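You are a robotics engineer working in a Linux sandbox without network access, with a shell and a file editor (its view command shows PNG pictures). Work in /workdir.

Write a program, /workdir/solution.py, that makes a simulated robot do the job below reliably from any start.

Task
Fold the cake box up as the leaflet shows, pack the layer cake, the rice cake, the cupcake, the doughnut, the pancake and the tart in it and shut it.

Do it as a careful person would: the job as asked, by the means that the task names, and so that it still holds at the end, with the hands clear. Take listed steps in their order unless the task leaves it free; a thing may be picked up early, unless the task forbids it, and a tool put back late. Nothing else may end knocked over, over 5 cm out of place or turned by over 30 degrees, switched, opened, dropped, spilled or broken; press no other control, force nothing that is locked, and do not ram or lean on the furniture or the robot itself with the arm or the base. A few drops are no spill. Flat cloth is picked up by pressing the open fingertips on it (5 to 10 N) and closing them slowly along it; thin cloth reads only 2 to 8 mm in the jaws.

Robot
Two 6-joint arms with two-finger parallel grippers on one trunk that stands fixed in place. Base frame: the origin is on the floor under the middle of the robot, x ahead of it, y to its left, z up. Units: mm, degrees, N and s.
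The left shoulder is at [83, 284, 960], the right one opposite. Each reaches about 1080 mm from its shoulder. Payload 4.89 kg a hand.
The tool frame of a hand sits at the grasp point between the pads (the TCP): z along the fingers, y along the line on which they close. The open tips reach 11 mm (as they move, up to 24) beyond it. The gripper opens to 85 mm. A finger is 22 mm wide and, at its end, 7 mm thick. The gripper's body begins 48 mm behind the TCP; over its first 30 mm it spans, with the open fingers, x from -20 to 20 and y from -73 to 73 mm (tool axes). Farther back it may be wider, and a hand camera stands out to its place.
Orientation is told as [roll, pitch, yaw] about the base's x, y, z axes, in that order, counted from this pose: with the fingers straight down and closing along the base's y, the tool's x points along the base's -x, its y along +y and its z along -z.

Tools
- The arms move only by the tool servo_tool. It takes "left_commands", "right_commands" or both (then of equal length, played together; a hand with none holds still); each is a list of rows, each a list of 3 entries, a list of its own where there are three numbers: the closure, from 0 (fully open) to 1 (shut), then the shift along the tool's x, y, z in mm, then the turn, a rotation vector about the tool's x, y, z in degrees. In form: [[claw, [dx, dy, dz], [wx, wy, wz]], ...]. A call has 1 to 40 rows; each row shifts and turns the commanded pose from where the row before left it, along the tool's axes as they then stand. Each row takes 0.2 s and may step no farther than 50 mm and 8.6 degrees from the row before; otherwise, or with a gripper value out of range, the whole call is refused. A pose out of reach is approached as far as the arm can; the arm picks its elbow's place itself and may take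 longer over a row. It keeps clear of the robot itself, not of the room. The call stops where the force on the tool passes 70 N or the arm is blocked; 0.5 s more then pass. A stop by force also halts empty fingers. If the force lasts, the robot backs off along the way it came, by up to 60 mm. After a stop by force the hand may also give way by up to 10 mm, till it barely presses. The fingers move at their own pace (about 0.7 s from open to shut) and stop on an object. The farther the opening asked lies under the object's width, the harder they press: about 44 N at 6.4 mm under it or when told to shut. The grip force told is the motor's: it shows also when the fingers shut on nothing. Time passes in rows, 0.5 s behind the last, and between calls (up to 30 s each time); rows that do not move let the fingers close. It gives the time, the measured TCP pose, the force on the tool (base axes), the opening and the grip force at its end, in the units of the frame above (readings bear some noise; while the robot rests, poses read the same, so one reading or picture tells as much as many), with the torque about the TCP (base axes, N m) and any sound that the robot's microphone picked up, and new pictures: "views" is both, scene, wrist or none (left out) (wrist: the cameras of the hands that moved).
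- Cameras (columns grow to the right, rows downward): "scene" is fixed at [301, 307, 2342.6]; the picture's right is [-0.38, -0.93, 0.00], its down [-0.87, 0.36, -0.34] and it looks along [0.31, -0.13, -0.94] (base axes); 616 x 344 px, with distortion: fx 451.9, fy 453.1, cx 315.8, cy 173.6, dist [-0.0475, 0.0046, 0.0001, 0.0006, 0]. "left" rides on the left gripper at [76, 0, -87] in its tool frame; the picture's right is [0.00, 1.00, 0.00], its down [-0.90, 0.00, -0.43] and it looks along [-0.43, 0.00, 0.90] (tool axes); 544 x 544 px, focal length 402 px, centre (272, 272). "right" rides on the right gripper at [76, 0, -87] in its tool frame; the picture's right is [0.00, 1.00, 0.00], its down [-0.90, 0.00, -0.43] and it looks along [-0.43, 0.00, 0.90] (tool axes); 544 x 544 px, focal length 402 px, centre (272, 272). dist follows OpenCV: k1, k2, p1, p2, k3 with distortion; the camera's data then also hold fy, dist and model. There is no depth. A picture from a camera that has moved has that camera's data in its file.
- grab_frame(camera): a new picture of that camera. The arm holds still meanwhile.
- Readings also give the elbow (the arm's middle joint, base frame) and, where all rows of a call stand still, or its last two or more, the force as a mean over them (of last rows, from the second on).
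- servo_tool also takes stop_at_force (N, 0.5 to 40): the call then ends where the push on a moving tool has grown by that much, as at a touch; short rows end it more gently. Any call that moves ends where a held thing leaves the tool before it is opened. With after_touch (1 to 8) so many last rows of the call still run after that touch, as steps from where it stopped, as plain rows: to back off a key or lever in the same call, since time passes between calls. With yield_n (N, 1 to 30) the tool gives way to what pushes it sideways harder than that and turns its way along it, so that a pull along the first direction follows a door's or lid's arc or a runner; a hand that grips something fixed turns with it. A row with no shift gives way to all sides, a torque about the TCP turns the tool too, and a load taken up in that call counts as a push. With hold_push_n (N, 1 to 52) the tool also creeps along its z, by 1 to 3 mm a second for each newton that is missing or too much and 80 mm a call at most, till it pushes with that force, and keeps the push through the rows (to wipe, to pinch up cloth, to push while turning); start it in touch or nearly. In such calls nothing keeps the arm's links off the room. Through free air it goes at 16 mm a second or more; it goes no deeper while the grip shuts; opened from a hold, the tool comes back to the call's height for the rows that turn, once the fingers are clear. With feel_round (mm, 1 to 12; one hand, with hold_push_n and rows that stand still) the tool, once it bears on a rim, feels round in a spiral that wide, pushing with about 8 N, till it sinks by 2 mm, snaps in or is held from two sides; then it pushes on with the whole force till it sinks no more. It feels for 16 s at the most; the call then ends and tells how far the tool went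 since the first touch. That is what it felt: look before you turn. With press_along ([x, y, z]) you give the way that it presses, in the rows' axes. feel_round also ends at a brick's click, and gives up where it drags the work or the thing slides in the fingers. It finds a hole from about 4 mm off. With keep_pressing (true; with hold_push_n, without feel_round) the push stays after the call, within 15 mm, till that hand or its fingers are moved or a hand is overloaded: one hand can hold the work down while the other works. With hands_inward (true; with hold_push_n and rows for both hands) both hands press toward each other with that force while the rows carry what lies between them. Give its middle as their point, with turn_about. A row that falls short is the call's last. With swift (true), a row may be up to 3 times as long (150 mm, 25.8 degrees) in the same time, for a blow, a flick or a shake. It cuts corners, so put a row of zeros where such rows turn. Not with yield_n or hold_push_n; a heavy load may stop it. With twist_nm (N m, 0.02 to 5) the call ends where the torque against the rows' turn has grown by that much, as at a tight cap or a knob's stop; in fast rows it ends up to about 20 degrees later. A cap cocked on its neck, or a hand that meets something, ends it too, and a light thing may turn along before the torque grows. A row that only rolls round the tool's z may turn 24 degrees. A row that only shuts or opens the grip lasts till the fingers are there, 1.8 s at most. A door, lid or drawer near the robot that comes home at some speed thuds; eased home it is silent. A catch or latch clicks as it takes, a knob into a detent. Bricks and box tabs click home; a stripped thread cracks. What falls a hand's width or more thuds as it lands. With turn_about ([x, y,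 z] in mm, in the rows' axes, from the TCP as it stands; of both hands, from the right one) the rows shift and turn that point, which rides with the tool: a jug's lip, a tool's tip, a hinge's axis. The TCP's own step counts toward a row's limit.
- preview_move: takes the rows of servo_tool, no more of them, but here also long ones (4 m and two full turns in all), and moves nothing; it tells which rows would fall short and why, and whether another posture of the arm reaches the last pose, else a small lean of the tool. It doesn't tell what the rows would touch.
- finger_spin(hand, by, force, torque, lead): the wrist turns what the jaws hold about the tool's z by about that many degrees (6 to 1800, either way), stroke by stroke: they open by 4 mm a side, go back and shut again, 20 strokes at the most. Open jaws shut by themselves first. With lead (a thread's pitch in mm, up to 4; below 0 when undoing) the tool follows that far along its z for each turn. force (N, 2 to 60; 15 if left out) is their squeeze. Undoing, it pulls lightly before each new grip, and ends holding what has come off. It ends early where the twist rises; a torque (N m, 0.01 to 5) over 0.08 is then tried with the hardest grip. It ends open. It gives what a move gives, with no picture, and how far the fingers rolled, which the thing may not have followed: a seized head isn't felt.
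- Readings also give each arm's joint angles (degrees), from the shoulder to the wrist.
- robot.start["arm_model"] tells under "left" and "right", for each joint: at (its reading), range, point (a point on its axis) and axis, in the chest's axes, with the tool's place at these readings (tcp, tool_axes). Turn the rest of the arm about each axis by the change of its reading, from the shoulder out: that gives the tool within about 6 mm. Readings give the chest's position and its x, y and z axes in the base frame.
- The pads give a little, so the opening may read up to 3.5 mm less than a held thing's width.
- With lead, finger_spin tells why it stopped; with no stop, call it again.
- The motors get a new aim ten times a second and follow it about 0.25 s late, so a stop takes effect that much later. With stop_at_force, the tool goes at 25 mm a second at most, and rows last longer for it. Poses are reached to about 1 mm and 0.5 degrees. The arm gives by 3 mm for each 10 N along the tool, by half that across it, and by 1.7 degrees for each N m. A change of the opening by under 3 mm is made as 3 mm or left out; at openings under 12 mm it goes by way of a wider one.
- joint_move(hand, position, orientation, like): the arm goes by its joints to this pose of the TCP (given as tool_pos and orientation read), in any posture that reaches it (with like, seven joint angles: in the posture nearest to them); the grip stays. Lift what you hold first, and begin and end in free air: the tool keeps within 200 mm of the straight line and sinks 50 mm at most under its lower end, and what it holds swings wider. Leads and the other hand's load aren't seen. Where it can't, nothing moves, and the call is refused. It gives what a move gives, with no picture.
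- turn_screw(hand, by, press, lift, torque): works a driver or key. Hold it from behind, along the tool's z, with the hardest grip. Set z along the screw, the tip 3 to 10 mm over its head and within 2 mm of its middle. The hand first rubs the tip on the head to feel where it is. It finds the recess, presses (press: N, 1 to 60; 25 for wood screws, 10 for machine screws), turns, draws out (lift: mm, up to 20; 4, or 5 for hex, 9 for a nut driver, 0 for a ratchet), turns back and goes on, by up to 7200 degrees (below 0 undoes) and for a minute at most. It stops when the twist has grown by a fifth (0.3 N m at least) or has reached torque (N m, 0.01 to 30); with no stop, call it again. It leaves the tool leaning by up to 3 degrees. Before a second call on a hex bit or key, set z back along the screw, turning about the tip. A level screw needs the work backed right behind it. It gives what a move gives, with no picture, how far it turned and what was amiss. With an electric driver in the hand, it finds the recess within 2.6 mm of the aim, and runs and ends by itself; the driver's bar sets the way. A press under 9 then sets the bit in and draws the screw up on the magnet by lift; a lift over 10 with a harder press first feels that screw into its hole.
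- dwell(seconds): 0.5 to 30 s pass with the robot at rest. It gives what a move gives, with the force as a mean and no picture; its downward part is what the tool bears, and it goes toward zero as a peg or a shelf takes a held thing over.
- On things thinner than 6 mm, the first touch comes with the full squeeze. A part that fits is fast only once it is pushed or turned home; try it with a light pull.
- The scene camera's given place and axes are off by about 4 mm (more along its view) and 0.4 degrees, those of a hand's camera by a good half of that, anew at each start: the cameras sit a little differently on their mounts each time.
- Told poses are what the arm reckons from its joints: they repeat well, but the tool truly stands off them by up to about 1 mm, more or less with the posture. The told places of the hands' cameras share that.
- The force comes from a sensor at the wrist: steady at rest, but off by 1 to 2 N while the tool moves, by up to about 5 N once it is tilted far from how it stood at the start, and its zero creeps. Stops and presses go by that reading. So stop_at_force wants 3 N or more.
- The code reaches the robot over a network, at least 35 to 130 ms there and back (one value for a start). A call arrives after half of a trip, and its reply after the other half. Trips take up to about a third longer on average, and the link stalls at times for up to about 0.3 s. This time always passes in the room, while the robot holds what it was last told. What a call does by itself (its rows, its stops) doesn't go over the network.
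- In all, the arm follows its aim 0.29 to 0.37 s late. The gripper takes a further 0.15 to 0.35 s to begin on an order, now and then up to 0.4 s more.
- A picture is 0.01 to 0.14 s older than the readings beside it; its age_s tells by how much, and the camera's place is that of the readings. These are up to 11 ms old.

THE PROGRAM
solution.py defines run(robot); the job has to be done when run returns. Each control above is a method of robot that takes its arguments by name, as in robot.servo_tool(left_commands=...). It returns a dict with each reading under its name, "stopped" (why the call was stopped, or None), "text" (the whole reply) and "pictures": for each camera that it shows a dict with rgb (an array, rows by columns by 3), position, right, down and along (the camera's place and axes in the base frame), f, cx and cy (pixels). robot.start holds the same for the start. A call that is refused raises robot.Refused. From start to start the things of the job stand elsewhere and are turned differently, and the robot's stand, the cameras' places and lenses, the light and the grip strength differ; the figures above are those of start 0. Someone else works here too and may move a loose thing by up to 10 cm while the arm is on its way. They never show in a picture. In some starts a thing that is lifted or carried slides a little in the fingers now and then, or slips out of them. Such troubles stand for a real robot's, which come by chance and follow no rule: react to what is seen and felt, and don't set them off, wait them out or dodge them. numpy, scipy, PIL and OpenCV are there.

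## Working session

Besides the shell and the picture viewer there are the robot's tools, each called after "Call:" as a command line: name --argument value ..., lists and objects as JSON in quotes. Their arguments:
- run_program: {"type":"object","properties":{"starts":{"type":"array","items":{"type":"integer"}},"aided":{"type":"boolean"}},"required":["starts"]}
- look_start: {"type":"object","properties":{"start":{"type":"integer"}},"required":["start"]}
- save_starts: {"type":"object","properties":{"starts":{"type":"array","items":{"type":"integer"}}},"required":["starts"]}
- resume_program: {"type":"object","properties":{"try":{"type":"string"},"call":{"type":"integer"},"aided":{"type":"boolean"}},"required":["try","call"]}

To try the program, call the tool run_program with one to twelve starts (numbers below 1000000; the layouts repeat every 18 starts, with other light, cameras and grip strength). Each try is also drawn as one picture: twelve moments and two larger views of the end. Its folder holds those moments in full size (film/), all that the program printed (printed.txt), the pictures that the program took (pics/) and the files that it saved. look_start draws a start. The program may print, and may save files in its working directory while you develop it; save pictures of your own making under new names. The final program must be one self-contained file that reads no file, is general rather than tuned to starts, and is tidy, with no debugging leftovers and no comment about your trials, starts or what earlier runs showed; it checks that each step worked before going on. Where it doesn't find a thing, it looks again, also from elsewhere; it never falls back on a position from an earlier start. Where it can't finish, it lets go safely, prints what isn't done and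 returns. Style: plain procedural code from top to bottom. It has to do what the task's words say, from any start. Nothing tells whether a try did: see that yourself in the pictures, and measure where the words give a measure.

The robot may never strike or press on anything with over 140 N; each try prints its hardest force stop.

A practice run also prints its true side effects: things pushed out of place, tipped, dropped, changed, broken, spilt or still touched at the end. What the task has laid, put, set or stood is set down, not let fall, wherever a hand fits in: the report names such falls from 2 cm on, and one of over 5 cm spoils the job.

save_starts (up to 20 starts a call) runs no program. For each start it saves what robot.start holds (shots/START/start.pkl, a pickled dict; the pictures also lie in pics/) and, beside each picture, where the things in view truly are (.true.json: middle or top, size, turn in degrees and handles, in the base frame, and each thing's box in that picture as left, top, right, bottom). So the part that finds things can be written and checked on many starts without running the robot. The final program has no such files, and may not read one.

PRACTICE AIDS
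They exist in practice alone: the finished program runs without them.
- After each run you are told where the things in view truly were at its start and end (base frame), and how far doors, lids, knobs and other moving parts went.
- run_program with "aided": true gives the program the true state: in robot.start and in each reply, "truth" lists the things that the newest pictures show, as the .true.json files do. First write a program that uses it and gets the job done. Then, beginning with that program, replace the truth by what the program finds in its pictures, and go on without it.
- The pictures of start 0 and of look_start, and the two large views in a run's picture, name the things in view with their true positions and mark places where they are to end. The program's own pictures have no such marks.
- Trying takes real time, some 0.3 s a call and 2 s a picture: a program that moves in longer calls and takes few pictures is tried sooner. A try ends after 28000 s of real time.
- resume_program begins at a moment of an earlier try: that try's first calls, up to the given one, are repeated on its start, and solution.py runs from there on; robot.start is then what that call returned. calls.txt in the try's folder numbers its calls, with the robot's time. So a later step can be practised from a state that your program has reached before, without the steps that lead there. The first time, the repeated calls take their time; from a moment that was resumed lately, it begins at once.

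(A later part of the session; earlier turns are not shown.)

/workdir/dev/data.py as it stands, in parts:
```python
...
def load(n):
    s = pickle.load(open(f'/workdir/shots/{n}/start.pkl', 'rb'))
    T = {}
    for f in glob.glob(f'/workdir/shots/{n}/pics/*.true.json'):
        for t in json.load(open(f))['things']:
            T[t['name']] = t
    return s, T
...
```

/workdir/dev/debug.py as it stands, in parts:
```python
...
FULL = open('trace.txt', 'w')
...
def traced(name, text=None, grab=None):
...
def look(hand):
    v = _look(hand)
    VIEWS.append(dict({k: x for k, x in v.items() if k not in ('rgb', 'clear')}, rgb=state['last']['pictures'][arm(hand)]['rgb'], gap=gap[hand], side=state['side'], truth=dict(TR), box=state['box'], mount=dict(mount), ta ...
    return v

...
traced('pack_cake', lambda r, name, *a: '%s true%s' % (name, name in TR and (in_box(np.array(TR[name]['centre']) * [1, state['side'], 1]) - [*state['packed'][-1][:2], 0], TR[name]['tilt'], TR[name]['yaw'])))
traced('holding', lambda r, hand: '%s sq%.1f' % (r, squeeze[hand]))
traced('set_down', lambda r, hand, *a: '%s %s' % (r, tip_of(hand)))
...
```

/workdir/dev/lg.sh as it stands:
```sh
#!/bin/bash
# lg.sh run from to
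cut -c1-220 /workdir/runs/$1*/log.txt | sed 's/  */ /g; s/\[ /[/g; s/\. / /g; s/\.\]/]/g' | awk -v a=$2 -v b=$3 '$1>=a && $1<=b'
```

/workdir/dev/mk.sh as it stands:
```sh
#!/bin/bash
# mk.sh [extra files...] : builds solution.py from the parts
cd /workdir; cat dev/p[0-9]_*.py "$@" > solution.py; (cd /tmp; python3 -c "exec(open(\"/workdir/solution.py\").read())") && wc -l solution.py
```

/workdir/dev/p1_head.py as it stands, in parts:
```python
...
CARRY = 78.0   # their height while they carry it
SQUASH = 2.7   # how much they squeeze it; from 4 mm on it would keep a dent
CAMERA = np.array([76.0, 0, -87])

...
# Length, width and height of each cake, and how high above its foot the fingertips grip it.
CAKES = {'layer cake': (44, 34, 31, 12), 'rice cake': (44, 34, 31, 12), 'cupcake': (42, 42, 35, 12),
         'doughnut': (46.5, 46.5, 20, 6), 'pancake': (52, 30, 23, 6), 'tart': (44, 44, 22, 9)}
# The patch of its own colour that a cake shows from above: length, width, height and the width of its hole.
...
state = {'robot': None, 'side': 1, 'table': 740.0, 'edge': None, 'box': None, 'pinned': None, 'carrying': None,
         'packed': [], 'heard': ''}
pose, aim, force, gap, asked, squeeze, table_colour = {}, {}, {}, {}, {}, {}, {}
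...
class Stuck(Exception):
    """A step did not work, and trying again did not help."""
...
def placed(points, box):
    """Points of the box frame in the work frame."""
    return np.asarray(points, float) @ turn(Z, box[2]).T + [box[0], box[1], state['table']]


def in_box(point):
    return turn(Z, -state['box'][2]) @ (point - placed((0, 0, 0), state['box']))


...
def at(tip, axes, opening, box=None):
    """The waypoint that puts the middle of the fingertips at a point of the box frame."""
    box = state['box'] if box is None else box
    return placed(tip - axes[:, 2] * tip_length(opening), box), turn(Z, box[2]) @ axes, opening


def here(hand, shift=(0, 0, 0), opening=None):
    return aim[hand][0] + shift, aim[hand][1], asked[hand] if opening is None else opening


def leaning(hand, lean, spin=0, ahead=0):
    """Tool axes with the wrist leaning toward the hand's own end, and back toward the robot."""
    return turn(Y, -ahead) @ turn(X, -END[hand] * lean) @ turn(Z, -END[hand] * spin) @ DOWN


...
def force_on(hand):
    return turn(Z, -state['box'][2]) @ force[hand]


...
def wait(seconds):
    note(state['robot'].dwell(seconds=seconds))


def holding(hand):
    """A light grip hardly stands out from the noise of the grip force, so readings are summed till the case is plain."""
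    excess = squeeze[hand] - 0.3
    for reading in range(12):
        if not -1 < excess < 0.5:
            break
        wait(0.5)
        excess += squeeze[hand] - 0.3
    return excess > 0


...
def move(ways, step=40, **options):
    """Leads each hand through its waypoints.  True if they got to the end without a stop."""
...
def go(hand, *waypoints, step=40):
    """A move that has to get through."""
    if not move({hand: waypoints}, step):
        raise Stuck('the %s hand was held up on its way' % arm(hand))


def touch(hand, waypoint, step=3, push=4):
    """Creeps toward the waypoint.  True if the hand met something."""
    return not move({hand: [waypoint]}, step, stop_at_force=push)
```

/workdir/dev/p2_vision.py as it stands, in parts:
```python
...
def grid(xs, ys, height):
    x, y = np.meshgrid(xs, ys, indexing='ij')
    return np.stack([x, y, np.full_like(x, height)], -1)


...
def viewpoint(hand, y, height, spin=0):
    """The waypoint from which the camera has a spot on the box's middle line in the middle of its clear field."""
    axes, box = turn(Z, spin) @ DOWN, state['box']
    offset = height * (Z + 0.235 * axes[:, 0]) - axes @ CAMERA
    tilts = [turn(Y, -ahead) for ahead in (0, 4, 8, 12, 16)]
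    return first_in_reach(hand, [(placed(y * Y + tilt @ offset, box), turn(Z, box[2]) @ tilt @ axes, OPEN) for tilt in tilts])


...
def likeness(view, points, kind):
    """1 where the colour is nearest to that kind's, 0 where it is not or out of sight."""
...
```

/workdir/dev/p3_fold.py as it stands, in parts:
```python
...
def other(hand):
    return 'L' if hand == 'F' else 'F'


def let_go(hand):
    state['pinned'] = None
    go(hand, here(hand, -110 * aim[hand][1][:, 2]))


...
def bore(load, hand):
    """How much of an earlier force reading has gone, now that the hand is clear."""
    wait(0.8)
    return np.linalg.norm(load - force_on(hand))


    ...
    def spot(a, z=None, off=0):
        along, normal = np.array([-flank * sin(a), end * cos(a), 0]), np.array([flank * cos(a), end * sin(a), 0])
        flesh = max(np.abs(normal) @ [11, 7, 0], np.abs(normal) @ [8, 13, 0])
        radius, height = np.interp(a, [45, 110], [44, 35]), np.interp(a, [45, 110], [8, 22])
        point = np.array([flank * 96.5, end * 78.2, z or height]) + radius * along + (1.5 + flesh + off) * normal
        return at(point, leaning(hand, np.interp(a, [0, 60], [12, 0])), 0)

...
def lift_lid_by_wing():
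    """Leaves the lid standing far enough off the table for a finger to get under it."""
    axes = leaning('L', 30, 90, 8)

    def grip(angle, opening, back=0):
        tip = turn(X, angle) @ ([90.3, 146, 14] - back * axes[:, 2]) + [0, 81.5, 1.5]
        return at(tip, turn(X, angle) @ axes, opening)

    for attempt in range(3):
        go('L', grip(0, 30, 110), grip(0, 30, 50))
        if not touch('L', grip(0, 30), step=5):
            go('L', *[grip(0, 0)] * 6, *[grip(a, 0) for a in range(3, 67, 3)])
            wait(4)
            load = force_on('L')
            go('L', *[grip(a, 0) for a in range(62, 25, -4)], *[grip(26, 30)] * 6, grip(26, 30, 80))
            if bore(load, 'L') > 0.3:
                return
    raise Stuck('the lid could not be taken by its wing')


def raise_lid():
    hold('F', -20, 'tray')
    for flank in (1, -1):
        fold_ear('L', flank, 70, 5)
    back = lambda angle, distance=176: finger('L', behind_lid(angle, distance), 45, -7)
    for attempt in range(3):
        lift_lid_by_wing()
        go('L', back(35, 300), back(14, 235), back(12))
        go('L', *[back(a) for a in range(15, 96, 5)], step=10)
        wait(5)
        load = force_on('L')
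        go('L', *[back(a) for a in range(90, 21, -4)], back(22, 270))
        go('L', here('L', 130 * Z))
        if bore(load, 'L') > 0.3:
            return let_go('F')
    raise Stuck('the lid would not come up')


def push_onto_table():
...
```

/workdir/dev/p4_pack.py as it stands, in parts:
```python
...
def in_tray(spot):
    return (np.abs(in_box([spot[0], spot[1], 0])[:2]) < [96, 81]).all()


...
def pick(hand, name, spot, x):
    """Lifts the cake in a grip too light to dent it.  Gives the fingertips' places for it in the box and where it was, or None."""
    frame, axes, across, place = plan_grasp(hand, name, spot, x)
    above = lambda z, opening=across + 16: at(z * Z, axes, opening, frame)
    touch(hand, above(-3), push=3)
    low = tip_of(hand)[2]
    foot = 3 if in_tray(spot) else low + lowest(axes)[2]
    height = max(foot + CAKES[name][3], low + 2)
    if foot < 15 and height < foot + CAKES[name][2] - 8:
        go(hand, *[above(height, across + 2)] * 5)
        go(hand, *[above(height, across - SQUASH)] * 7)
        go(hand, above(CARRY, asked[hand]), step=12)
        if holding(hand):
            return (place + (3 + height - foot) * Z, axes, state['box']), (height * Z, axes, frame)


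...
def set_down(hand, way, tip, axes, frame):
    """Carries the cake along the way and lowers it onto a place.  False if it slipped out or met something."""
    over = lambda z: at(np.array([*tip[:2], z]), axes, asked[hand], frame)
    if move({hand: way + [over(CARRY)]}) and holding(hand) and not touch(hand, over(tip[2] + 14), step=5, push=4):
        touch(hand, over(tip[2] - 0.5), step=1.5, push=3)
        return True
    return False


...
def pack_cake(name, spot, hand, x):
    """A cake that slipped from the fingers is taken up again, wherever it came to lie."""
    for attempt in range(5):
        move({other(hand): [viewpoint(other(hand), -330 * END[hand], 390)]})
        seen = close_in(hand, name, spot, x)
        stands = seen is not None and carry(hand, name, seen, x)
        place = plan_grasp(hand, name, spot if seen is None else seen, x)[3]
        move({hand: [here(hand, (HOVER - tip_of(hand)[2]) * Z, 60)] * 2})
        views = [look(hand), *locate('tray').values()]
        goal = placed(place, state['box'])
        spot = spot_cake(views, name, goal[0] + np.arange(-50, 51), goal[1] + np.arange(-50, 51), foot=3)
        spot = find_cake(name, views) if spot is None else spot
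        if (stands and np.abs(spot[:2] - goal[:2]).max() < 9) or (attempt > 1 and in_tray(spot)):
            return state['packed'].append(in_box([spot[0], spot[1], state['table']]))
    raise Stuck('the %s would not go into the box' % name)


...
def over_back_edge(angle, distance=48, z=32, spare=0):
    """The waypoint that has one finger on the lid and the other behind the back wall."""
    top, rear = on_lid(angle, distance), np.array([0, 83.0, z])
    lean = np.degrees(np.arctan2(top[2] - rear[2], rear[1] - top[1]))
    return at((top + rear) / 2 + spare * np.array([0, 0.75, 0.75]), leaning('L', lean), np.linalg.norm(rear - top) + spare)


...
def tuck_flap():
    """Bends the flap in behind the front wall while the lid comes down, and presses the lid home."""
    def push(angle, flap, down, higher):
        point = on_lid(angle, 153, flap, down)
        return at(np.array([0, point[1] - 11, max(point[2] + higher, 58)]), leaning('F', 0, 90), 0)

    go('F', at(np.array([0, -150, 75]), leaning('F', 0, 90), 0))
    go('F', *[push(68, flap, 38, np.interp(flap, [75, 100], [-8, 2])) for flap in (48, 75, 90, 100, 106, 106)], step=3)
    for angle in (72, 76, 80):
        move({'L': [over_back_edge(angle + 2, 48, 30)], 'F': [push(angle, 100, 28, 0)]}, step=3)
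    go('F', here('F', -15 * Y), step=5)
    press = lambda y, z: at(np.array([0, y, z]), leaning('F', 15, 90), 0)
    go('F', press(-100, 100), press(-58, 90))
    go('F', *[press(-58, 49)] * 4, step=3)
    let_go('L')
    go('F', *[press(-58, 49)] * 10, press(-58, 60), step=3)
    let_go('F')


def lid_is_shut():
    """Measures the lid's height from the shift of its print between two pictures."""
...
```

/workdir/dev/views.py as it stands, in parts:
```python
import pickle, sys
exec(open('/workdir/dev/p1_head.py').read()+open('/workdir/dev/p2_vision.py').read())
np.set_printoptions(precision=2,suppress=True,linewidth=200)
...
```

```bash
cd /workdir && python3 - <<'EOF'
import glob,re,collections,numpy as np
for run in ('052','053'):
    D=collections.defaultdict(lambda:[0,0]); 
    for f in sorted(glob.glob('runs/%s_*/grip.txt'%run)):
        prev=None
        for l in open(f):
            p=l.split(); s='STOP' in l.split('|')[0]
            for k in (p[0],f[9:16],'first' if p[0]!=prev else 'later'):
                D[k][0]+=1; D[k][1]+=s
            prev=p[0]
    print(run,{k:'%d/%d'%(v[1],v[0]) for k,v in sorted(D.items())})
EOF
grep -h STOP runs/053_*/grip.txt | cut -c1-90; grep -h "   [a-z]" runs/052_start10/trace.txt | sort | uniq -c | head
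```

```text
052 {'cupca': '14/60', 'dough': '9/50', 'first': '8/33', 'later': '47/252', 'layer': '7/40', 'panca': '10/42', 'rice': '6/33', 'start10': '8/49', 'start12': '10/44', 'start13': '4/31', 'start3/': '9/50', 'start4/': '20/60', 'start7/': '4/51', 'tart': '9/60'}
053 {'cupca': '13/54', 'dough': '4/54', 'first': '4/35', 'later': '32/280', 'layer': '7/54', 'panca': '3/54', 'rice': '6/54', 'start0/': '2/54', 'start1/': '5/45', 'start10': '5/54', 'start12': '6/54', 'start4/': '13/54', 'start7/': '5/54', 'tart': '3/45'}
dough 2.1 46.5 0 44.6/0.0STOP5 45.4/0.6 | 45.4/1.8 end -1.1 0.85 1.40
tart 2.1 44 0 42.1/0.1STOP6 42.1/0.3 | 42.1/0.3 end -1.9 0.25 0.50
layer 2.1 34 0 32.0/0.0STOP6 32.4/0.3 | 32.4/1.0 end -1.6 0.30 0.80
layer 2.1 34 1 31.0/0.0STOP7 31.3/0.6 | 31.3/0.4 end -1.7 0.50 0.43
cupca 2.1 42 0 40.3/0.0STOP6 40.3/0.2 | 40.3/0.4 end -1.7 0.10 0.30
cupca 2.1 42 1 39.6/0.2STOP8 39.6/0.7 | 39.6/0.8 end -1.4 0.35 0.65
panca 1.6 30 0 28.4/0.0STOP5 28.8/0.5 | 28.8/0.3 end -1.2 0.80 0.35
rice  2.1 34 0 31.6/0.1STOP6 31.9/0.2 | 31.9/0.9 end -2.4 0.65 0.75
cupca 2.1 42 0 40.9/1.5STOP8 40.3/1.2 | 40.3/0.9 end -1.7 1.00 1.05
cupca 1.1 42 0 40.9/0.1STOP6 40.9/0.5 | 40.9/0.6 end -1.1 0.30 0.47
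dough 2.1 46.5 0 44.8/0.0STOP4 45.1/1.0 | 45.1/1.6 end -1.4 1.30 1.40
tart 2.1 44 0 50.7/1.2STOP6 42.0/1.3 | 42.0/0.9 end -2.0 1.00 0.85
layer 1.6 34 0 32.5/0.1STOP5 32.5/0.0 | 32.5/0.1 end -1.5 0.10 0.08
rice  1.6 34 0 32.5/0.1STOP8 32.5/0.1 | 32.5/0.1 end -1.5 0.05 0.08
cupca 1.6 42 0 40.8/0.0STOP7 40.8/0.3 | 40.8/0.4 end -1.2 0.40 0.35
cupca 1.6 42 0 40.8/0.1STOP7 40.8/0.1 | 40.8/0.6 end -1.2 0.15 0.45
cupca 1.1 42 1 40.3/0.0STOP5 40.3/0.2 | 40.3/0.0 end -0.7 0.20 0.35
cupca 1.6 42 1 40.0/0.0STOP6 40.0/0.6 | 40.0/1.1 end -1.0 0.60 0.55
layer 1.1 34 0 32.8/0.3STOP7 33.1/0.5 | 33.1/0.7 end -1.2 0.75 0.85
layer 1.6 34 0 32.8/0.1STOP5 32.8/0.8 | 33.1/0.9 end -0.9 1.00 0.90
layer 1.1 34 0 32.8/0.1STOP7 33.1/1.0 | 33.1/0.8 end -0.9 1.00 0.80
rice  1.1 34 0 32.8/0.3STOP7 32.8/0.1 | 32.8/0.5 end -0.9 0.25 0.90
rice  2.1 34 0 32.8/0.7STOP7 32.8/1.3 | 32.4/0.8 end -1.6 1.05 0.85
rice  1.6 34 0 32.8/0.0STOP7 33.1/0.7 | 33.1/1.1 end -1.2 0.50 1.05
rice  1.6 34 0 32.8/0.2STOP6 33.1/1.1 | 32.8/0.9 end -1.2 0.80 0.78
cupca 1.6 42 0 41.2/0.5STOP7 41.2/0.3 | 41.2/0.3 end -0.8 0.20 0.30
cupca 1.1 42 0 41.2/0.6STOP7 41.2/0.3 | 41.2/0.6 end -0.8 0.40 0.38
dough 2.1 46.5 0 44.9/0.0STOP5 45.2/0.8 | 52.8/1.5STOP2 end -1.6 4.50 2.88
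dough 2.1 46.5 0 44.5/0.0STOP7 45.2/0.5 | 43.9/0.8 end -2.6 1.65 0.40
panca 2.1 30 0 27.9/0.1STOP6 28.3/0.2 | 28.3/0.7 end -1.1 0.60 0.95
tart 1.6 44 0 42.8/0.5STOP6 42.8/0.5 | 42.8/0.5 end -1.2 0.85 0.38
layer 1.6 34 0 32.3/0.1STOP5 32.7/1.0 | 32.7/0.4 end -1.3 0.85 0.75
cupca 1.6 42 0 41.0/0.5STOP5 41.0/0.4 | 41.0/0.5 end -1.0 0.30 0.62
cupca 1.1 42 0 41.0/0.0STOP5 41.0/0.0 | 41.0/0.3 end -1.0 0.35 0.65
cupca 1.1 42 0 41.0/0.5STOP7 41.0/0.0 | 41.0/0.6 end -1.0 0.25 0.53
panca 1.6 30 0 28.5/0.0STOP5 28.5/0.0 | 28.5/0.0 end -1.5 0.00 0.03
      2     stopped in row 6 (left hand): the held thing left the tool; the commanded pose is now the measured one
      1     stopped in row 6 (right hand): the held thing left the tool; the commanded pose is now the measured one
      3     stopped in row 7 (left hand): the held thing left the tool; the commanded pose is now the measured one
      2     stopped in row 7 (right hand): the held thing left the tool; the commanded pose is now the measured one
```

```bash
cd /workdir
dev/lg.sh 051_start8 310 350 | sed 's/F\[[^L]*L\[/L[/; s/ [a-z]*=[-0-9]*//g'; grep -n "dough\|set_down" runs/051_start8/trace.txt | cut -c1-160; python3 - <<'EOF'
import pickle,numpy as np
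V=pickle.load(open('/workdir/runs/051_start8/views.pkl','rb')); last=None
for i,v in enumerate(V):
    t=v['truth'].get('doughnut')
    if t:
        s=(t['centre'],t['yaw'],t['tilt'])
        if s!=last: print('  ',i,s, v['box'])
        last=s
EOF
```

```text
311 674.0 pack_cake/close_in [806 -69 0] L[71.9 486.5 61.4][0.2 0.2 -0.1] g62.8/0.1
313 678.5 pick/touch [806 -69 0] L[72 486.3 9.7][-0.7 -0.1 1.2] g62.8/0.7
314 680.2 carry/pick [806 -69 0] L[71 487.3 15.9][-0.1 0.7 -0.7] g48.8/0.1
315 682.7 carry/pick [806 -69 0] L[71 487.4 16 ][-0.8 -0.1 -0.2] g44.4/1.2
316 684.6 carry/pick [806 -69 0] L[71.1 487 78.1][-0.1 0.1 0 ] g44.4/1.5
317 688.7 carry/set_down [806 -69 0] L[-1.5 37.2 77.3][0.4 0.5 -0.2] g43.6/0.0
318 689.8 holding/wait [806 -69 0] L[-1.6 37.3 77.4][0 0.2 -0.1] g43.6/0.1
319 690.8 holding/wait [806 -69 0] L[-1.5 37.3 77.4][-0.2 0.3 0 ] g43.6/0.1
320 691.9 holding/wait [806 -69 0] L[-1.5 37.3 77.4][0 0.3 0.1] g43.6/0.1
321 692.9 holding/wait [806 -69 0] L[-1.5 37.3 77.4][0.3 0.2 -0.1] g43.6/0.1
322 693.9 holding/wait [806 -69 0] L[-1.5 37.3 77.4][-0.3 0.1 -0.3] g43.6/0.0
323 695.0 holding/wait [806 -69 0] L[-1.5 37.3 77.4][-0.2 0.4 -0.2] g43.6/0.1
324 696.0 holding/wait [806 -69 0] L[-1.5 37.3 77.4][-0.1 0 0.5] g43.6/0.0
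325 698.3 pack_cake/carry [806 -69 0] L[-1.5 37.3 78.9][0.2 -0 -0.3] g51.6/0.1
326 699.8 pack_cake/carry [806 -69 0] L[-1.4 37.3 123.6][-0.3 0.1 -0.9] g51.6/0.0
327 701.6 pack_cakes/pack_cake [806 -69 0] L[-1 36.7 161.4][0.3 0.5 -0.7] g59.6/0.1
329 703.9 locate/look_over_ [806 -69 0] L[-14.6 210.2 292.1][0.2 0.2 -1 ] g84.8/0.1
332 707.3 pack_cakes/pack_cake [806 -69 0] L[-14.7 209.6 291.7][0.3 0.6 -0.8] g84.8/0.0
333 709.2 pack_cake/close_in [806 -69 0] L[-2.9 34.8 160 ][0.1 0.3 0 ] g62.8/0.1
335 711.2 pack_cake/close_in [806 -69 0] L[-4.1 37.2 61.3][0.1 -0 -0.6] g62.8/0.1
337 716.2 pick/touch [806 -69 0] L[-4.1 37.1 2.7][0.1 1.1 0.4] g62.8/0.0
338 717.9 carry/pick [806 -69 0] L[-4.6 36.5 9 ][0 0.2 0 ] g48.8/0.0
339 720.2 carry/pick [806 -69 0] L[-4.5 36.8 9.1][0.4 -0.2 -0.4] g44.8/2.0
340 722.1 carry/pick [806 -69 0] L[-4.1 36.6 78.1][0.3 0.3 -0.8] g44.4/1.9
341 723.0 carry/set_down [806 -69 0] L[-0.2 36.6 78.1][0.3 0.9 -0.1] g44.8/1.9
342 726.0 set_down/touch [806 -69 0] L[-0.1 37 22.9][0.5 0.5 0.4] g43.6/0.0
343 727.6 set_down/touch [806 -69 0] L[0.1 36.6 18.9][-0.1 0.3 0 ] g43.6/0.1
344 729.7 pack_cake/carry [806 -69 0] L[0.1 36.6 20.4][0.1 0.2 0.3] g52.0/0.1
345 731.2 pack_cake/carry [806 -69 0] L[0 36.7 65.3][-0.2 0 -1.5] g52.0/0.0
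346 732.7 pack_cakes/pack_cake [806 -69 0] L[-0.1 37 161.8][0.3 -0.3 -1.1] g60.0/0.1
348 735.1 locate/look_over_ [806 -69 0] L[-15.9 211 291.1][-0 -0.4 -0.5] g84.8/0.1
46:set_down #221 True [-52.5 -31.7  15. ]
55:set_down #240 True [-52.5  35.2  15.4]
70:set_down #281 True [ -4.2 -27.   15.1]
74:  seen dough [873.9 417.    0. ] err[-2.1  0. ] yaw0 0.95
75:  seen dough [873.9 416.    0. ] err[-2.1 -1. ] yaw0 0.93
77:pick #301 doughnut L None gap43.6 sq0.1
79:  seen dough None 0.55
80:  seen dough [874.9 417.    0. ] err[-1.1  0. ] yaw1 0.96
81:  seen dough [873.9 417.    0. ] err[-2.1  0. ] yaw1 0.93
83:pick #316 doughnut L (array([ 0. , 36.8,  9. ]), np.float64(15.7)) gap44.4 sq1.5
85:set_down #321 False [-1.5 37.3 77.4]
88:  seen dough [801.3 -35.3   0. ] err[-1.7 -2.3] yaw1 0.91
89:  seen dough [800.3 -33.3   0. ] err[-2.7 -0.3] yaw1 0.89
90:  seen dough [801.3 -32.3   0. ] err[-1.7  0.7] yaw1 0.89
92:pick #340 doughnut L (array([ 0. , 36.8,  9. ]), np.float64(9.0)) gap44.4 sq1.9
94:set_down #343 True [ 0.1 36.6 18.9]
96:  seen dough [806.2 -37.1   0. ] err[-0.8 -1.1] yaw-1 0.93
97:pack_cake #350 doughnut true(array([ 0.8,  1.1, 13. ]), 0, -1.0)
103:set_down #362 True [ 49.  -32.    9.6]
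112:set_down #383 False [127.9 320.3  79.4]
121:set_down #407 True [54.6 29.8 12.2]
   0 ([876.0, -417.0, 760.0], 0.0, 0) None
   59 ([876.0, -417.0, 760.0], 1.0, 0) [ 8.04297609e+02 -6.99796599e+01  1.96584717e-01]
   64 ([803.0, 33.0, 753.0], 1.0, 0) [ 8.04231932e+02 -6.98856592e+01  1.21132452e-01]
   69 ([807.0, 36.0, 753.0], -1.0, 0) [ 8.04380061e+02 -7.00372195e+01  1.23594455e-01]
   89 ([807.0, 39.0, 753.0], 0.0, 0) [ 8.04338646e+02 -6.97899886e+01  1.56454488e-01]
```

```bash
cd /workdir && dev/lg.sh 051_start13 336 362; tail -12 runs/051_start13/trace.txt | cut -c1-200
```

```text
337 734.1 locate/look_over_ [707 -45 1] F[-14.3 -50 291 ][0.9 -0.4 0 ] g85.2/0.0 L[-14.6 210.2 290.1][0.3 -1 -0.6] g84.8/0.1 fw=89 iw=85 llw=98 lf=49 rfe=90 rlw=100 wt=94
340 735.5 locate/look_over_ [707 -45 1] F[-15.1 -50.8 291.9][1 -0.7 -0.5] g85.2/0.0 L[-15.6 209.8 292 ][0.8 -0.3 -0.6] g84.8/0.1 fw=89 iw=85 llw=98 lf=49 rfe=90 rlw=100 wt=94
343 738.3 shut_lid/tip_lid_ov [707 -45 1] F[-0.1 -90 19.7][1.4 0.9 -0.6] g0.0/28.9 L[-15.7 210.1 291.9][0.7 -0.3 0.3] g84.8/0.1 fw=89 iw=85 lfe=90 ls=90 lf=49 rfe=90 rs=90 wt=94
344 741.9 shut_lid/tip_lid_ov [707 -45 1] F[-0.2 -90.7 19.9][1.3 0.9 -0.6] g0.0/28.9 L[-0 254.1 49.5][0.5 -0.2 -2.3] g0.0/26.7 fw=89 iw=85 lfe=90 lf=49 rfe=90 rlw=100 wt=94
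345 745.4 shut_lid/tip_lid_ov [707 -46 1] F[-0.1 -90.4 20 ][1.4 0.8 -0.9] g0.0/28.6 L[-0.2 88.2 105.7][0.4 1.2 -1.1] g0.0/26.8 fw=89 iw=85 lfe=90 l=4 lf=49 rfe=90 rlw=100 wt=94
346 749.5 shut_lid/tip_lid_ov [707 -48 1] F[-0.1 -90.8 20.1][1.5 -0.8 -0.6] g0.0/29.2 L[-0.7 40.6 75.3][1.5 0.7 2.3] g0.0/27.1 bw=91 fw=89 iw=85 lfe=90 l=56 lf=49 rfe=90 wt=94
347 754.4 shut_lid/tip_lid_ov [707 -48 1] F[-0.1 -90.5 20.1][1.1 0.2 -0.5] g0.0/28.9 L[-0.7 61.7 55.9][1.5 0.6 0.5] g62.0/1.0 bw=91 fw=89 iw=85 lfe=90 l=54 rbe=97 rfe=90 wt=94
348 755.7 shut_lid/tip_lid_ov [707 -48 1] F[-0.1 -90.4 20.1][1.5 0.3 -1 ] g0.0/28.7 L[-0.9 60.3 51.4][1.4 1 1.3] g59.2/0.9 bw=91 fw=89 iw=85 lfe=90 l=63 lf=48 rfe=90 wt=94
349 756.9 shut_lid/tip_lid_ov [707 -48 1] F[0.5 -140.5 20 ][1.8 1.6 -0.7] g0.0/29.3 L[-1 60.2 50.9][0.8 1.8 0.8] g59.2/0.5 bw=91 fw=89 iw=85 lbe=94 lfe=90 l=64 rbe=97 wt=94
350 760.2 shut_lid/tuck_flap [707 -48 1] F[0.1 -150.6 75.1][0.6 -0.2 -0.4] g0.0/29.2 L[-0.9 60.8 50.8][0.6 0.6 0.6] g59.2/0.5 bw=91 fw=89 iw=85 lbe=94 l=64 lf=48 rbe=97 wt=94
351 767.0 shut_lid/tuck_flap [707 -48 1] F[0.1 -80.2 68.2][0.5 -4.1 0.3] g0.0/26.5 L[-0.3 60.8 53.7][-2.2 4.7 6.3] g60.0/2.3 bw=91 fw=89 iw=85 lbe=94 l=60 lf=102 rbe=97 wt=94
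352 768.1 shut_lid/tuck_flap [707 -48 1] F[-0.1 -83.2 66.8][0.9 -2.6 -0.2] g0.0/25.8 L[0.3 59.8 50.4][-1.1 3.8 5.8] g59.6/2.9 bw=91 fw=89 iw=85 lbe=94 l=66 lf=102 rbe=97 wt=94
353 769.4 shut_lid/tuck_flap [707 -48 1] F[-0.5 -83.7 57.7][0.4 -2.4 0.6] g0.0/26.4 L[0.2 59.1 48.6][-1 2.6 4.7] g57.2/1.5 bw=91 fw=89 iw=85 lbe=94 l=72 lf=104 rbe=97 wt=94
354 770.3 shut_lid/tuck_flap [707 -48 1] F[-0.4 -83.8 57.8][0.3 -2.7 0.4] g0.0/25.7 L[0.2 59.3 47.7][-1.1 2.6 5.6] g57.6/1.7 bw=91 fw=89 iw=85 lbe=94 l=74 lf=104 rbe=97 wt=94
355 771.7 shut_lid/tuck_flap [707 -48 1] F[-0.1 -98.3 59.4][0.8 0.5 0.4] g0.0/28.3 L[0.2 59.3 46.8][-0.8 2.3 4.8] g57.2/2.1 bw=91 fw=89 iw=85 lbe=94 l=75 lf=94 rbe=97 wt=94
356 773.2 shut_lid/tuck_flap [707 -48 1] F[0.6 -58.8 90.5][1.1 -4 3.6] g0.0/25.3 L[0.2 59.3 47.2][-0.4 1.7 5.5] g58.0/1.9 bw=86 fw=89 iw=85 lbe=89 l=80 lf=89 rbe=89 wt=94
357 776.3 shut_lid/tuck_flap [708 -48 1] F[1.6 -58.8 90.3][-2.8 -2.1 7.4] g0.0/26.0 L[-0.1 60 47.5][-0.3 1.8 1.2] g57.2/0.4 bw=86 fw=89 iw=84 lbe=89 l=80 lf=89 rbe=89 wt=95
358 779.5 <module>/withdraw [709 -49 1] F[0.9 -84.1 184.6][1.5 0.3 -0.6] g0.0/29.1 L[0.7 59.8 47.5][-1 2 3] g57.2/1.1 bw=86 lbe=89 llw=98 ls=90 l=80 rbe=89 rlw=100 rs=90
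359 783.9 <module>/withdraw [709 -49 1] F[1 -84.1 184.3][1.7 0.1 -0.6] g0.0/29.4 L[0.7 109.3 136.7][0.1 -0.7 -1.9] g68.8/0.1 bw=86 lbe=89 llw=98 l=80 lf=89 rbe=89 rlw=100 wt=95
  seen tart [873.7 597.    0. ] err[-5.3  1. ] yaw-57 0.80
holding #329 True sq1.1
pick #329 tart L (array([-53.,  30.,  12.]), np.float64(18.9)) gap42.0 sq1.1
holding #330 True sq1.3
set_down #332 True [-53.   29.   11.1]
locate #339 tray [705.4 -44.1   1.3] err[-1.6  0.9  0.3] 0.91 
  seen tart [653.8 -13.3   0. ] err[-0.2  3.7] yaw-47 0.70
pack_cake #339 tart true(array([ 0.2, -3.7, 14. ]), 0, 133.0)
locate #342 tray [705.6 -44.2   1.3] err[-1.4  0.8  0.3] 0.90 
tip_lid_o #349 bw=91 fw=89 iw=85 lbe=94 lfe=90 l=64 rbe=97 wt=94
   ! stopped in row 14 (left hand): the force on the tool passed its limit at 78 N (the readings are from after the stop); the commanded pose is now the measured one
withdraw #359 bw=86 lbe=89 llw=98 l=80 lf=89 rbe=89 rlw=100 wt=95
```

```bash
cd /workdir && for r in 051_start2 051_start7 051_start8 049_start6 049_start2; do echo $r; grep "tuck_flap\|tip_lid" runs/$r/log.txt | sed 's/  */ /g; s/\[ /[/g; s/\. / /g; s/\.\]/]/g; s/shut_lid.t[a-z_]* //; s/ \(fw\|iw\|lbe\|lfe\|rbe\|rfe\|wt\|ls\|rs\|llw\|rlw\)=[0-9]*//g' | sed -n 5,16p | cut -c1-170; done
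```

```text
051_start2
345 741.7 [755 -118 0] F[-0.8 -89.3 20.9][-1.5 0.4 -0.6] g0.0/20.2 L[0.8 61.9 56.8][1.9 -1.4 0.8] g61.6/0.5 bw=91 l=54
346 743.0 [755 -118 0] F[-0.9 -89.3 21 ][-1.4 0.8 -0.7] g0.0/19.1 L[0.8 60 52.6][0.5 -1.8 1.5] g59.2/1.0 bw=91 l=64 lf=48
347 744.1 [755 -118 0] F[-1.1 -139.5 20.7][-1.6 1.1 -0.9] g0.0/19.2 L[0.8 60.1 52.3][0.6 -0.9 0.8] g58.9/0.4 bw=91 l=64
348 747.4 [755 -118 0] F[-0.4 -149.6 76.3][-0.3 0.2 -0.3] g0.0/19.5 L[0.8 60.2 52.2][0.8 -2 0.6] g58.9/0.4 bw=91 l=64 lf=48
349 754.0 [755 -118 0] F[-0.5 -78.7 68.6][-0.4 -3.2 0.6] g0.0/14.2 L[1 61.8 54.7][-1.5 1.4 5.9] g59.6/2.5 bw=91 l=60 lf=102
350 755.1 [756 -118 0] F[-1.1 -81.9 66.9][-0.1 -2.7 -1.4] g0.0/19.0 L[1.1 60.4 50.8][-0.5 1.3 5.4] g59.6/1.7 bw=91 l=66 lf=103
351 756.4 [756 -118 0] F[-0.8 -82.9 59 ][-0.1 -1.8 0.2] g0.0/13.9 L[1.2 59.6 48.2][-0.1 0.7 4.5] g59.2/1.5 bw=91 l=72 lf=103
352 757.9 [756 -118 0] F[-1 -83.1 58.6][-0.2 -2.7 0.3] g0.0/14.1 L[1 58.8 48.2][-1.2 1 5.6] g56.9/2.6 bw=91 l=75 lf=102
353 759.2 [756 -118 0] F[-0.7 -97 59 ][-0.6 1 0.1] g0.0/19.4 L[1 58.6 47.8][-1.2 0.5 5.1] g56.9/1.5 bw=91 l=75 lf=97
354 760.7 [756 -118 0] F[-0.3 -58 91.2][-0.6 -0.4 -0.3] g0.0/19.1 L[1.1 58.9 47.7][-1.3 -0.2 4.5] g56.9/1.5 bw=90 l=75 lf=97
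355 764.8 [756 -118 0] F[-0.4 -59.3 50.5][-0.5 0.8 1 ] g0.0/13.9 L[1.1 58.5 45 ][0.1 -2 -0.8] g56.0/0.1 bw=88 l=94 lf=86
356 766.1 tuck_flap/let_go [756 -118 0] F[-0.4 -58.5 50 ][-0.3 0.9 0.5] g0.0/19.6 L[0.9 110.8 140.9][-0 -2.4 -1.3] g56.0/0.1 l=94 lf=86
051_start7
362 806.1 [706 -52 0] F[-0.2 -90.3 20.1][-0.6 -1.3 -1.9] g0.0/23.2 L[0.4 60.7 56.3][-0.2 1.9 2.2] g61.6/0.9 bw=91 l=54
363 808.1 [706 -52 0] F[-0.3 -90.3 20.1][-0.7 -0.7 -1.7] g0.0/22.3 L[0.1 59.4 51.2][0.2 1.2 3 ] g59.3/1.4 bw=91 l=64 lf=49
364 809.2 [706 -52 0] F[-0.2 -139.7 19.6][-1.2 0.4 -1.8] g0.0/22.7 L[0.1 59.7 51 ][0.2 1.7 2 ] g59.3/1.0 bw=91 l=64
365 812.6 [706 -52 0] F[0 -150 75.7][-0.8 0.1 -0.9] g0.0/22.3 L[0.2 59.8 51 ][-0.4 1.2 1.7] g59.3/0.5 bw=91 l=64 lf=49
366 819.3 [706 -52 0] F[0.1 -79.3 68.6][-0.8 -3.6 -0.3] g0.0/18.2 L[0.2 60.8 53.8][-1.9 5.8 7.7] g60.0/3.1 bw=91 l=60 lf=103
367 820.4 [706 -52 0] F[-0.1 -82.6 66.8][-1 -2.3 -2 ] g0.0/22.6 L[0.3 59.1 50.2][-1.9 4.7 6.9] g59.7/2.4 bw=91 l=67 lf=103
368 821.8 [706 -52 0] F[0.3 -83.8 59 ][-0.3 -2 -0.6] g0.0/17.9 L[0.5 58.3 47.6][-1.2 3.2 4.6] g57.4/1.6 bw=91 l=73 lf=102
369 822.7 [706 -52 0] F[0.2 -83.9 58.6][-0.5 -2.6 -2.2] g0.0/22.9 L[0.6 58.7 47.4][-1.7 3.7 6.9] g57.8/2.2 bw=91 l=74 lf=102
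370 824.1 [706 -52 0] F[-0.5 -98.2 58.4][-0.8 0.6 -0.7] g0.0/22.5 L[0.6 58.3 46.4][-1 3.1 4.7] g57.4/0.9 bw=91 l=76 lf=97
371 825.6 [706 -52 0] F[0 -58.7 90.6][-0.9 -0.2 -0.9] g0.0/22.6 L[0.6 58.4 46.2][-0.7 3.2 4.2] g57.4/1.6 bw=90 l=76 lf=97
372 829.8 [706 -52 0] F[-0.2 -59.3 49.6][-1 -0.1 -0.3] g0.0/17.9 L[0.3 57.5 44.1][-0.5 1.2 -0.9] g56.6/0.1 bw=88 l=94 lf=86
373 831.1 tuck_flap/let_go [706 -52 0] F[-0.1 -59.2 49.5][-0.8 0.1 -0.7] g0.0/22.0 L[-0.2 109.9 140.1][-0.1 0.7 -0.8] g56.6/0.1 l=94 lf=86
051_start8
422 861.3 [806 -73 0] F[0.5 -90 20.3][0.7 -0.4 2.6] g0.0/19.0 L[0.7 61.7 56 ][0.7 1.8 1.6] g61.6/0.9 bw=91 l=54
423 862.6 [806 -73 0] F[0.5 -90 20.3][0.9 -0.1 2.4] g0.0/19.1 L[0.5 60.3 50.8][1.4 1.1 1.9] g59.2/0.9 bw=91 l=65 lf=48
424 863.7 [806 -73 0] F[-0.1 -139.6 20.1][0.3 0.6 2.2] g0.0/19.0 L[0.4 60.8 50.4][0.4 2.1 1.3] g58.8/1.0 bw=91 l=65
425 867.0 [806 -73 0] F[-0.2 -150.2 75.6][-0.3 -0.5 -0.4] g0.0/18.7 L[0.5 60.8 50.5][0.9 0.8 1 ] g58.8/0.4 bw=91 l=65 lf=48
426 873.7 [806 -73 0] F[-0.1 -79.4 68.8][0.4 -3.8 0.2] g0.0/15.3 L[0.6 61.5 53.3][-0.4 3.9 6.7] g60.0/2.5 bw=91 l=60 lf=103
427 874.8 [806 -73 0] F[0.2 -82.4 66.8][-0.6 -2.9 -1.3] g0.0/18.7 L[0.8 59.6 50 ][-1.2 4.4 6.4] g60.0/2.1 bw=91 l=67 lf=104
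428 876.1 [806 -73 0] F[0.2 -83.6 58.5][0.1 -3.1 1.3] g0.0/15.2 L[0.9 58.9 47.4][-1.2 3.1 4.4] g57.6/1.7 bw=91 l=73 lf=103
429 877.0 [806 -73 0] F[-0 -83.9 58 ][-0.1 -3 0 ] g0.0/18.8 L[0.8 59.3 47.6][0.2 3.4 5.9] g58.0/1.7 bw=91 l=74 lf=102
430 878.3 [806 -73 0] F[-0 -98.2 59 ][-0.3 0.3 -0.4] g0.0/18.7 L[0.8 59 47.1][0.7 3 5.7] g57.6/1.7 bw=91 l=75 lf=97
431 879.8 [806 -73 0] F[0.1 -58.3 90.3][0.1 -0.4 1.1] g0.0/18.5 L[0.8 59.1 46.4][0.5 2.5 4.2] g57.6/1.5 bw=90 l=76 lf=97
432 883.9 [806 -73 0] F[0.1 -59.4 50.2][0.3 -0.4 1.9] g0.0/15.3 L[0.2 58.5 43.7][0.2 1.1 -1 ] g56.8/0.0 bw=88 l=94 lf=86
433 885.2 tuck_flap/let_go [806 -73 0] F[0.2 -59.2 50 ][-0.2 -0.3 1.5] g0.0/18.7 L[0.6 111 139.8][-0.2 -0.6 -0.9] g56.8/0.0 l=94 lf=86
049_start6
049_start2
```

```bash
cd /workdir && for r in 051_start10 051_start2; do echo $r; grep "raise_lid\|lift_lid" runs/$r/log.txt | sed 's/  */ /g; s/\[ /[/g; s/\. / /g; s/\.\]/]/g; s/F\[[^L]*L\[/L[/; s/ \(fw\|iw\|lfe\|rfe\|wt\|ls\|rs\|lf\)=[0-9]*//g' | tail -16 | cut -c1-170; grep -A6 "^lift_lid" runs/$r/trace.txt | cut -c1-150; done
```

```text
051_start10
181 440.0 raise_lid/fold_ear [702 -16 0] L[66.3 111 85.3][-0 0.8 -0.3] g0.0/28.2 rbe=94
183 443.5 raise_lid/fold_ear [702 -16 0] L[-64.4 108.3 13 ][-0.4 0.7 -0.1] g0.0/28.3 lbe=88
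184 447.1 raise_lid/fold_ear [702 -16 0] L[-72.1 50 21.9][0.5 1.1 -0.1] g0.0/27.7 lbe=162
186 455.1 raise_lid/fold_ear [702 -16 0] L[-66.3 111.1 85.5][-0.5 0.2 -0.4] g0.0/27.8 lbe=96
188 460.2 raise_lid/lift_lid_b [702 -16 0] L[85.2 252.7 59.5][0.2 -0.2 -1 ] g30.0/0.1 rlw=99
189 463.2 lift_lid_b/touch [702 -16 0] L[90.3 226.9 16.2][-0.3 0.5 -0.2] g30.0/0.2 rlw=99
190 470.4 raise_lid/lift_lid_b [702 -16 0] L[89.4 129.8 140.7][2.4 4 1 ] g3.1/30.0 l=5 rlw=98
191 475.0 lift_lid_b/wait [702 -16 0] L[89.3 129.7 140.8][2.5 3.9 1.2] g3.1/29.7 l=4 rlw=98
192 480.0 raise_lid/lift_lid_b [702 -16 0] L[79.5 212.5 156.8][-0.4 0.5 0 ] g30.0/0.0 rlw=98
194 485.7 raise_lid [702 -16 0] L[-0.9 259.1 30.9][0.7 0.8 -0.6] g0.0/27.9
195 493.1 raise_lid [702 -16 0] L[-2.3 73.3 172 ][0.2 0.9 -1.1] g0.0/28.4 l=9
196 498.7 raise_lid/wait [702 -16 0] L[-2 73.4 172 ][1 1.2 -1 ] g0.0/28.6 l=8
197 503.7 raise_lid [702 -16 0] L[-0.5 336.4 95.2][0.1 -0.3 -1.5] g0.0/28.2
198 505.2 raise_lid [703 -16 0] L[0.3 336.2 225.1][0.4 -0.3 -1.6] g0.0/27.7 lbe=96
200 507.8 raise_lid/let_go [703 -18 0] L[1 336.3 224.7][0.6 -0.3 -1.5] g0.0/28.0
201 508.8 raise_lid/let_go [703 -18 0] L[0.9 336.2 224.8][0.5 -0.3 -1.3] g0.0/28.4
lift_lid_ #193 fw=89 iw=84 lfe=90 ls=90 rfe=90 rlw=98 rs=90 wt=95
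bore #199 1.7 fw=89 iw=84 lbe=96 lfe=90 ls=90 rfe=90 rs=90 wt=95
locate #204 tray [702.5 -17.    0. ] err[-0.5  1.   0. ] 0.92 
locate #210 tray [756.1 -17.    0.1] err[ 0.1 -0.   0.1] 0.97 
locate #216 tray [756.3 -17.    0.2] err[0.3 0.  0.2] 0.95 
  seen layer [949.2 455.   66. ] err[ 0.2 -1. ] yaw-1 0.96
  seen layer [948.2 455.   69. ] err[-0.8 -1. ] yaw2 0.96
051_start2
172 413.3 raise_lid/fold_ear [704 -116 -1] L[66.1 110.5 84.7][-0.3 -0.2 0.1] g0.0/18.5 lbe=95
174 416.8 raise_lid/fold_ear [704 -116 -1] L[-63.6 108 12.4][-0.3 0.1 0.2] g0.0/18.1 rbe=87
175 420.2 raise_lid/fold_ear [704 -116 -1] L[-71.7 49.2 21.4][0.6 0 0.3] g0.0/18.3 rbe=163
177 428.1 raise_lid/fold_ear [704 -116 -1] L[-65.8 111 84.9][-0.1 -0.2 0 ] g0.0/18.2 rbe=96
179 433.1 raise_lid/lift_lid_b [704 -116 -1] L[86.1 251.5 58.7][1.5 -1.9 -1 ] g30.1/0.2 llw=98
180 436.0 lift_lid_b/touch [705 -116 -1] L[91.5 226.7 16 ][1.7 -2.3 -1 ] g30.1/0.1 llw=98
181 442.9 raise_lid/lift_lid_b [704 -116 0] L[90.2 127.8 140 ][-2.1 2 -4.1] g2.9/18.9 llw=99 l=3
182 447.5 lift_lid_b/wait [704 -116 -1] L[90.3 127.7 140 ][-1.4 2.5 -0.8] g2.9/19.7 llw=99 l=3
183 452.4 raise_lid/lift_lid_b [705 -116 -1] L[80.7 212.5 156.4][0.3 -0.9 -0.7] g30.1/0.1 llw=98
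185 458.0 raise_lid [705 -116 -1] L[0.4 258.9 30.9][1.9 -1.9 -1.6] g0.0/20.3
186 465.3 raise_lid [705 -116 -1] L[-0.5 72.9 171.7][2.4 -2.3 -2 ] g0.0/19.5 l=8
187 470.9 raise_lid/wait [705 -116 -1] L[-0.5 73 171.6][2.5 -2.4 -2 ] g0.0/20.3 l=8
188 475.8 raise_lid [705 -116 -1] L[1.5 337.2 95.8][1.9 -3.7 -2.3] g0.0/19.2
189 477.3 raise_lid [705 -116 -1] L[0.6 336.9 226.5][1.8 -2.9 -2.9] g0.0/19.2 rbe=96
191 479.6 raise_lid/let_go [705 -117 -1] L[1.4 337.1 225.2][2.2 -3 -2.1] g0.0/19.0
192 480.5 raise_lid/let_go [705 -117 -1] L[1.3 337.2 225.3][2.5 -3 -2.3] g0.0/19.9
lift_lid_ #184 fw=89 iw=85 lfe=90 llw=98 ls=90 rfe=90 rs=90 wt=94
bore #190 0.9 fw=89 iw=85 lfe=90 ls=90 rbe=96 rfe=90 rs=90 wt=94
locate #195 tray [ 704.6 -116.8   -0.9] err[-0.4  0.2  0.1] 0.87 
locate #201 tray [ 754.6 -115.1    0.3] err[-0.4 -0.1  0.3] 0.95 
locate #207 tray [ 754.6 -115.     0.4] err[-0.4  0.   0.4] 0.93 
  seen layer [ 809.5 -427.    33. ] err[-0.5  1. ] yaw-1 0.97
  seen layer [ 810.5 -426.    33. ] err[0.5 2. ] yaw-1 0.94
```

```bash
cd /workdir && cp dev/p*.py old/ && python3 - <<'EOF'
import re
def sub(path, a, b):
    s=open(path).read(); assert s.count(a)==1, (path, a, s.count(a)); open(path,'w').write(s.replace(a,b))
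sub('dev/p1_head.py', "SQUASH = 2.7   # how much they squeeze it; from 4 mm on it would keep a dent\n", "SQUASH = 1.9   # how much they squeeze it; a harder grip would leave a dent\n")
sub('dev/p1_head.py', """'cupcake': (42, 42, 35, 12),
         'doughnut': (46.5, 46.5, 20, 6), 'pancake': (52, 30, 23, 6), 'tart': (44, 44, 22, 9)}""", """'cupcake': (42, 42, 35, 8),
         'doughnut': (46.3, 46.3, 20, 2.5), 'pancake': (52, 30, 23, 2.5), 'tart': (44, 44, 22, 5)}""")
sub('dev/p1_head.py', '''def holding(hand):
    """A light grip hardly stands out from the noise of the grip force, so readings are summed till the case is plain."""
    excess = squeeze[hand] - 0.3
    for reading in range(12):
        if not -1 < excess < 0.5:
            break
        wait(0.5)
        excess += squeeze[hand] - 0.3
''', '''def holding(hand, grip=0.2):
    """A light grip hardly stands out from the noise of the grip force, so readings are summed till the case is plain."""
    excess = squeeze[hand] - grip
    for reading in range(12):
        if not -0.8 < excess < 0.5:
            break
        wait(0.5)
        excess += squeeze[hand] - grip
''')
sub('dev/p4_pack.py', '''    if foot < 15 and height < foot + CAKES[name][2] - 8:
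        go(hand, *[above(height, across + 2)] * 5)
        go(hand, *[above(height, across - SQUASH)] * 7)
        go(hand, above(CARRY, asked[hand]), step=12)
        if holding(hand):
            return (place + (3 + height - foot) * Z, axes, state['box']), (height * Z, axes, frame)
''', '''    if foot > 15 or height > foot + CAKES[name][2] - 8:
        return None
    for squash in (SQUASH, SQUASH + 1, SQUASH + 2):
        go(hand, *[above(height, across + 3)] * 5)
        go(hand, *[above(height, across - squash)] * 8)
        wait(1.5)
        if holding(hand, 0.35):
            break
    go(hand, above(CARRY, asked[hand]), step=12)
    if holding(hand):
        return (place + (3 + height - foot) * Z, axes, state['box']), (height * Z, axes, frame)
''')
sub('dev/p4_pack.py', '''        touch(hand, over(tip[2] - 0.5), step=1.5, push=3)
        return True
    return False
''', '''        held = holding(hand)
        touch(hand, over(tip[2] - 0.5), step=1.5, push=3)
        return held
    return False
''')
sub('dev/p4_pack.py', '''    for angle in (72, 76, 80):
        move({'L': [over_back_edge(angle + 2, 48, 30)], 'F': [push(angle, 100, 28, 0)]}, step=3)
    go('F', here('F', -15 * Y), step=5)
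    press = lambda y, z: at(np.array([0, y, z]), leaning('F', 15, 90), 0)
    go('F', press(-100, 100), press(-58, 90))
    go('F', *[press(-58, 49)] * 4, step=3)
    let_go('L')
    go('F', *[press(-58, 49)] * 10, press(-58, 60), step=3)
    let_go('F')
''', '''    for angle in (72, 76, 80):
        move({'L': [over_back_edge(angle + 2, 48, 30)], 'F': [push(angle, 100, 28, 0)]}, step=3)
    move({'L': [over_back_edge(angle, 48, 30) for angle in (86, 90, 93, 93)], 'F': [here('F', -1.5 * Y)]}, step=3)
    go('F', here('F', -15 * Y), step=5)
    press = lambda y, z: at(np.array([0, y, z]), leaning('F', 15, 90), 0)
    go('F', press(-100, 100), press(-58, 90))
    touch('F', press(-58, 49), push=15)
    let_go('L')
    wait(2)
    go('F', here('F', 11 * Z), step=3)
    let_go('F')
''')
sub('dev/p3_fold.py', '''            go('L', *[grip(0, 0)] * 6, *[grip(a, 0) for a in range(3, 67, 3)])
            wait(4)
            load = force_on('L')
            go('L', *[grip(a, 0) for a in range(62, 25, -4)], *[grip(26, 30)] * 6, grip(26, 30, 80))
            if bore(load, 'L') > 0.3:
                return
''', '''            go('L', *[grip(0, 0)] * 6, *[grip(a, 0) for a in range(3, 67, 3)])
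            wait(4)
            held = gap['L'] > 1
            go('L', *[grip(a, 0) for a in range(62, 25, -4)], *[grip(26, 30)] * 6, grip(26, 30, 80))
            if held:
                return
''')
sub('dev/p3_fold.py', '''        wait(5)
        load = force_on('L')
        go('L', *[back(a) for a in range(90, 21, -4)], back(22, 270))
        go('L', here('L', 130 * Z))
        if bore(load, 'L') > 0.3:
            return let_go('F')
''', '''        wait(5)
        go('L', *[back(a) for a in range(90, 21, -4)], back(22, 270))
        go('L', here('L', 130 * Z), *[viewpoint('L', 340, 390)] * 2)
        lid_end = placed(grid(np.arange(-20, 60.0), np.arange(268, 280.0), 3), state['box'])
        if likeness(look('L'), lid_end, 'card').mean() < 0.3:
            return let_go('F')
''')
sub('dev/debug.py', "traced('holding', lambda r, hand: '%s sq%.1f' % (r, squeeze[hand]))", "traced('holding', lambda r, hand, *a: '%s sq%.1f gap%.1f' % (r, squeeze[hand], gap[hand]))\n_like = likeness\ndef likeness(view, points, kind):\n    r = _like(view, points, kind)\n    if kind == 'card': print('card', r.mean(), file=FULL)\n    return r")
EOF
grep -n "def carry" -A16 dev/p4_pack.py
```

```text
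114:def carry(hand, name, spot, x):
115-    """Takes the cake to its place, or back if that is blocked.  True if it was set down in the box."""
116-    places, stands = pick(hand, name, spot, x), False
117-    if places:
118-        state['carrying'], way = hand, way_to_row(hand, x)
119-        stands = set_down(hand, way, *places[0])
120-        if not stands and holding(hand):
121-            back = [here(hand, (CARRY - tip_of(hand)[2]) * Z)] + way[::-1]
122-            if not set_down(hand, back, *places[1]) and holding(hand):
123-                raise Stuck('there is no room to set the %s down' % name)
124-        state['carrying'] = None
125-        go(hand, *[here(hand, opening=asked[hand] + 8)] * 6)
126-    go(hand, here(hand, 45 * Z), step=12)
127-    return stands
128-
129-
130-def pack_cake(name, spot, hand, x):
```

```bash
cd /workdir && python3 - <<'EOF'
def sub(path, a, b):
    s=open(path).read(); assert s.count(a)==1, (path, a, s.count(a)); open(path,'w').write(s.replace(a,b))
sub('dev/p4_pack.py', '''    for attempt in range(5):
        move({other(hand): [viewpoint''', '''    for attempt in range(8):
        move({other(hand): [viewpoint''')
sub('dev/p4_pack.py', '''        if (stands and np.abs(spot[:2] - goal[:2]).max() < 9) or (attempt > 1 and in_tray(spot)):
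            return state['packed'].append(in_box([spot[0], spot[1], state['table']]))
    raise Stuck('the %s would not go into the box' % name)
''', '''        if stands and np.abs(spot[:2] - goal[:2]).max() < 9 + 3 * attempt:
            break
    if not in_tray(spot):
        raise Stuck('the %s would not go into the box' % name)
    state['packed'].append(in_box([spot[0], spot[1], state['table']]))
''')
EOF
dev/mk.sh dev/debug.py
```

```text
1211 solution.py
```

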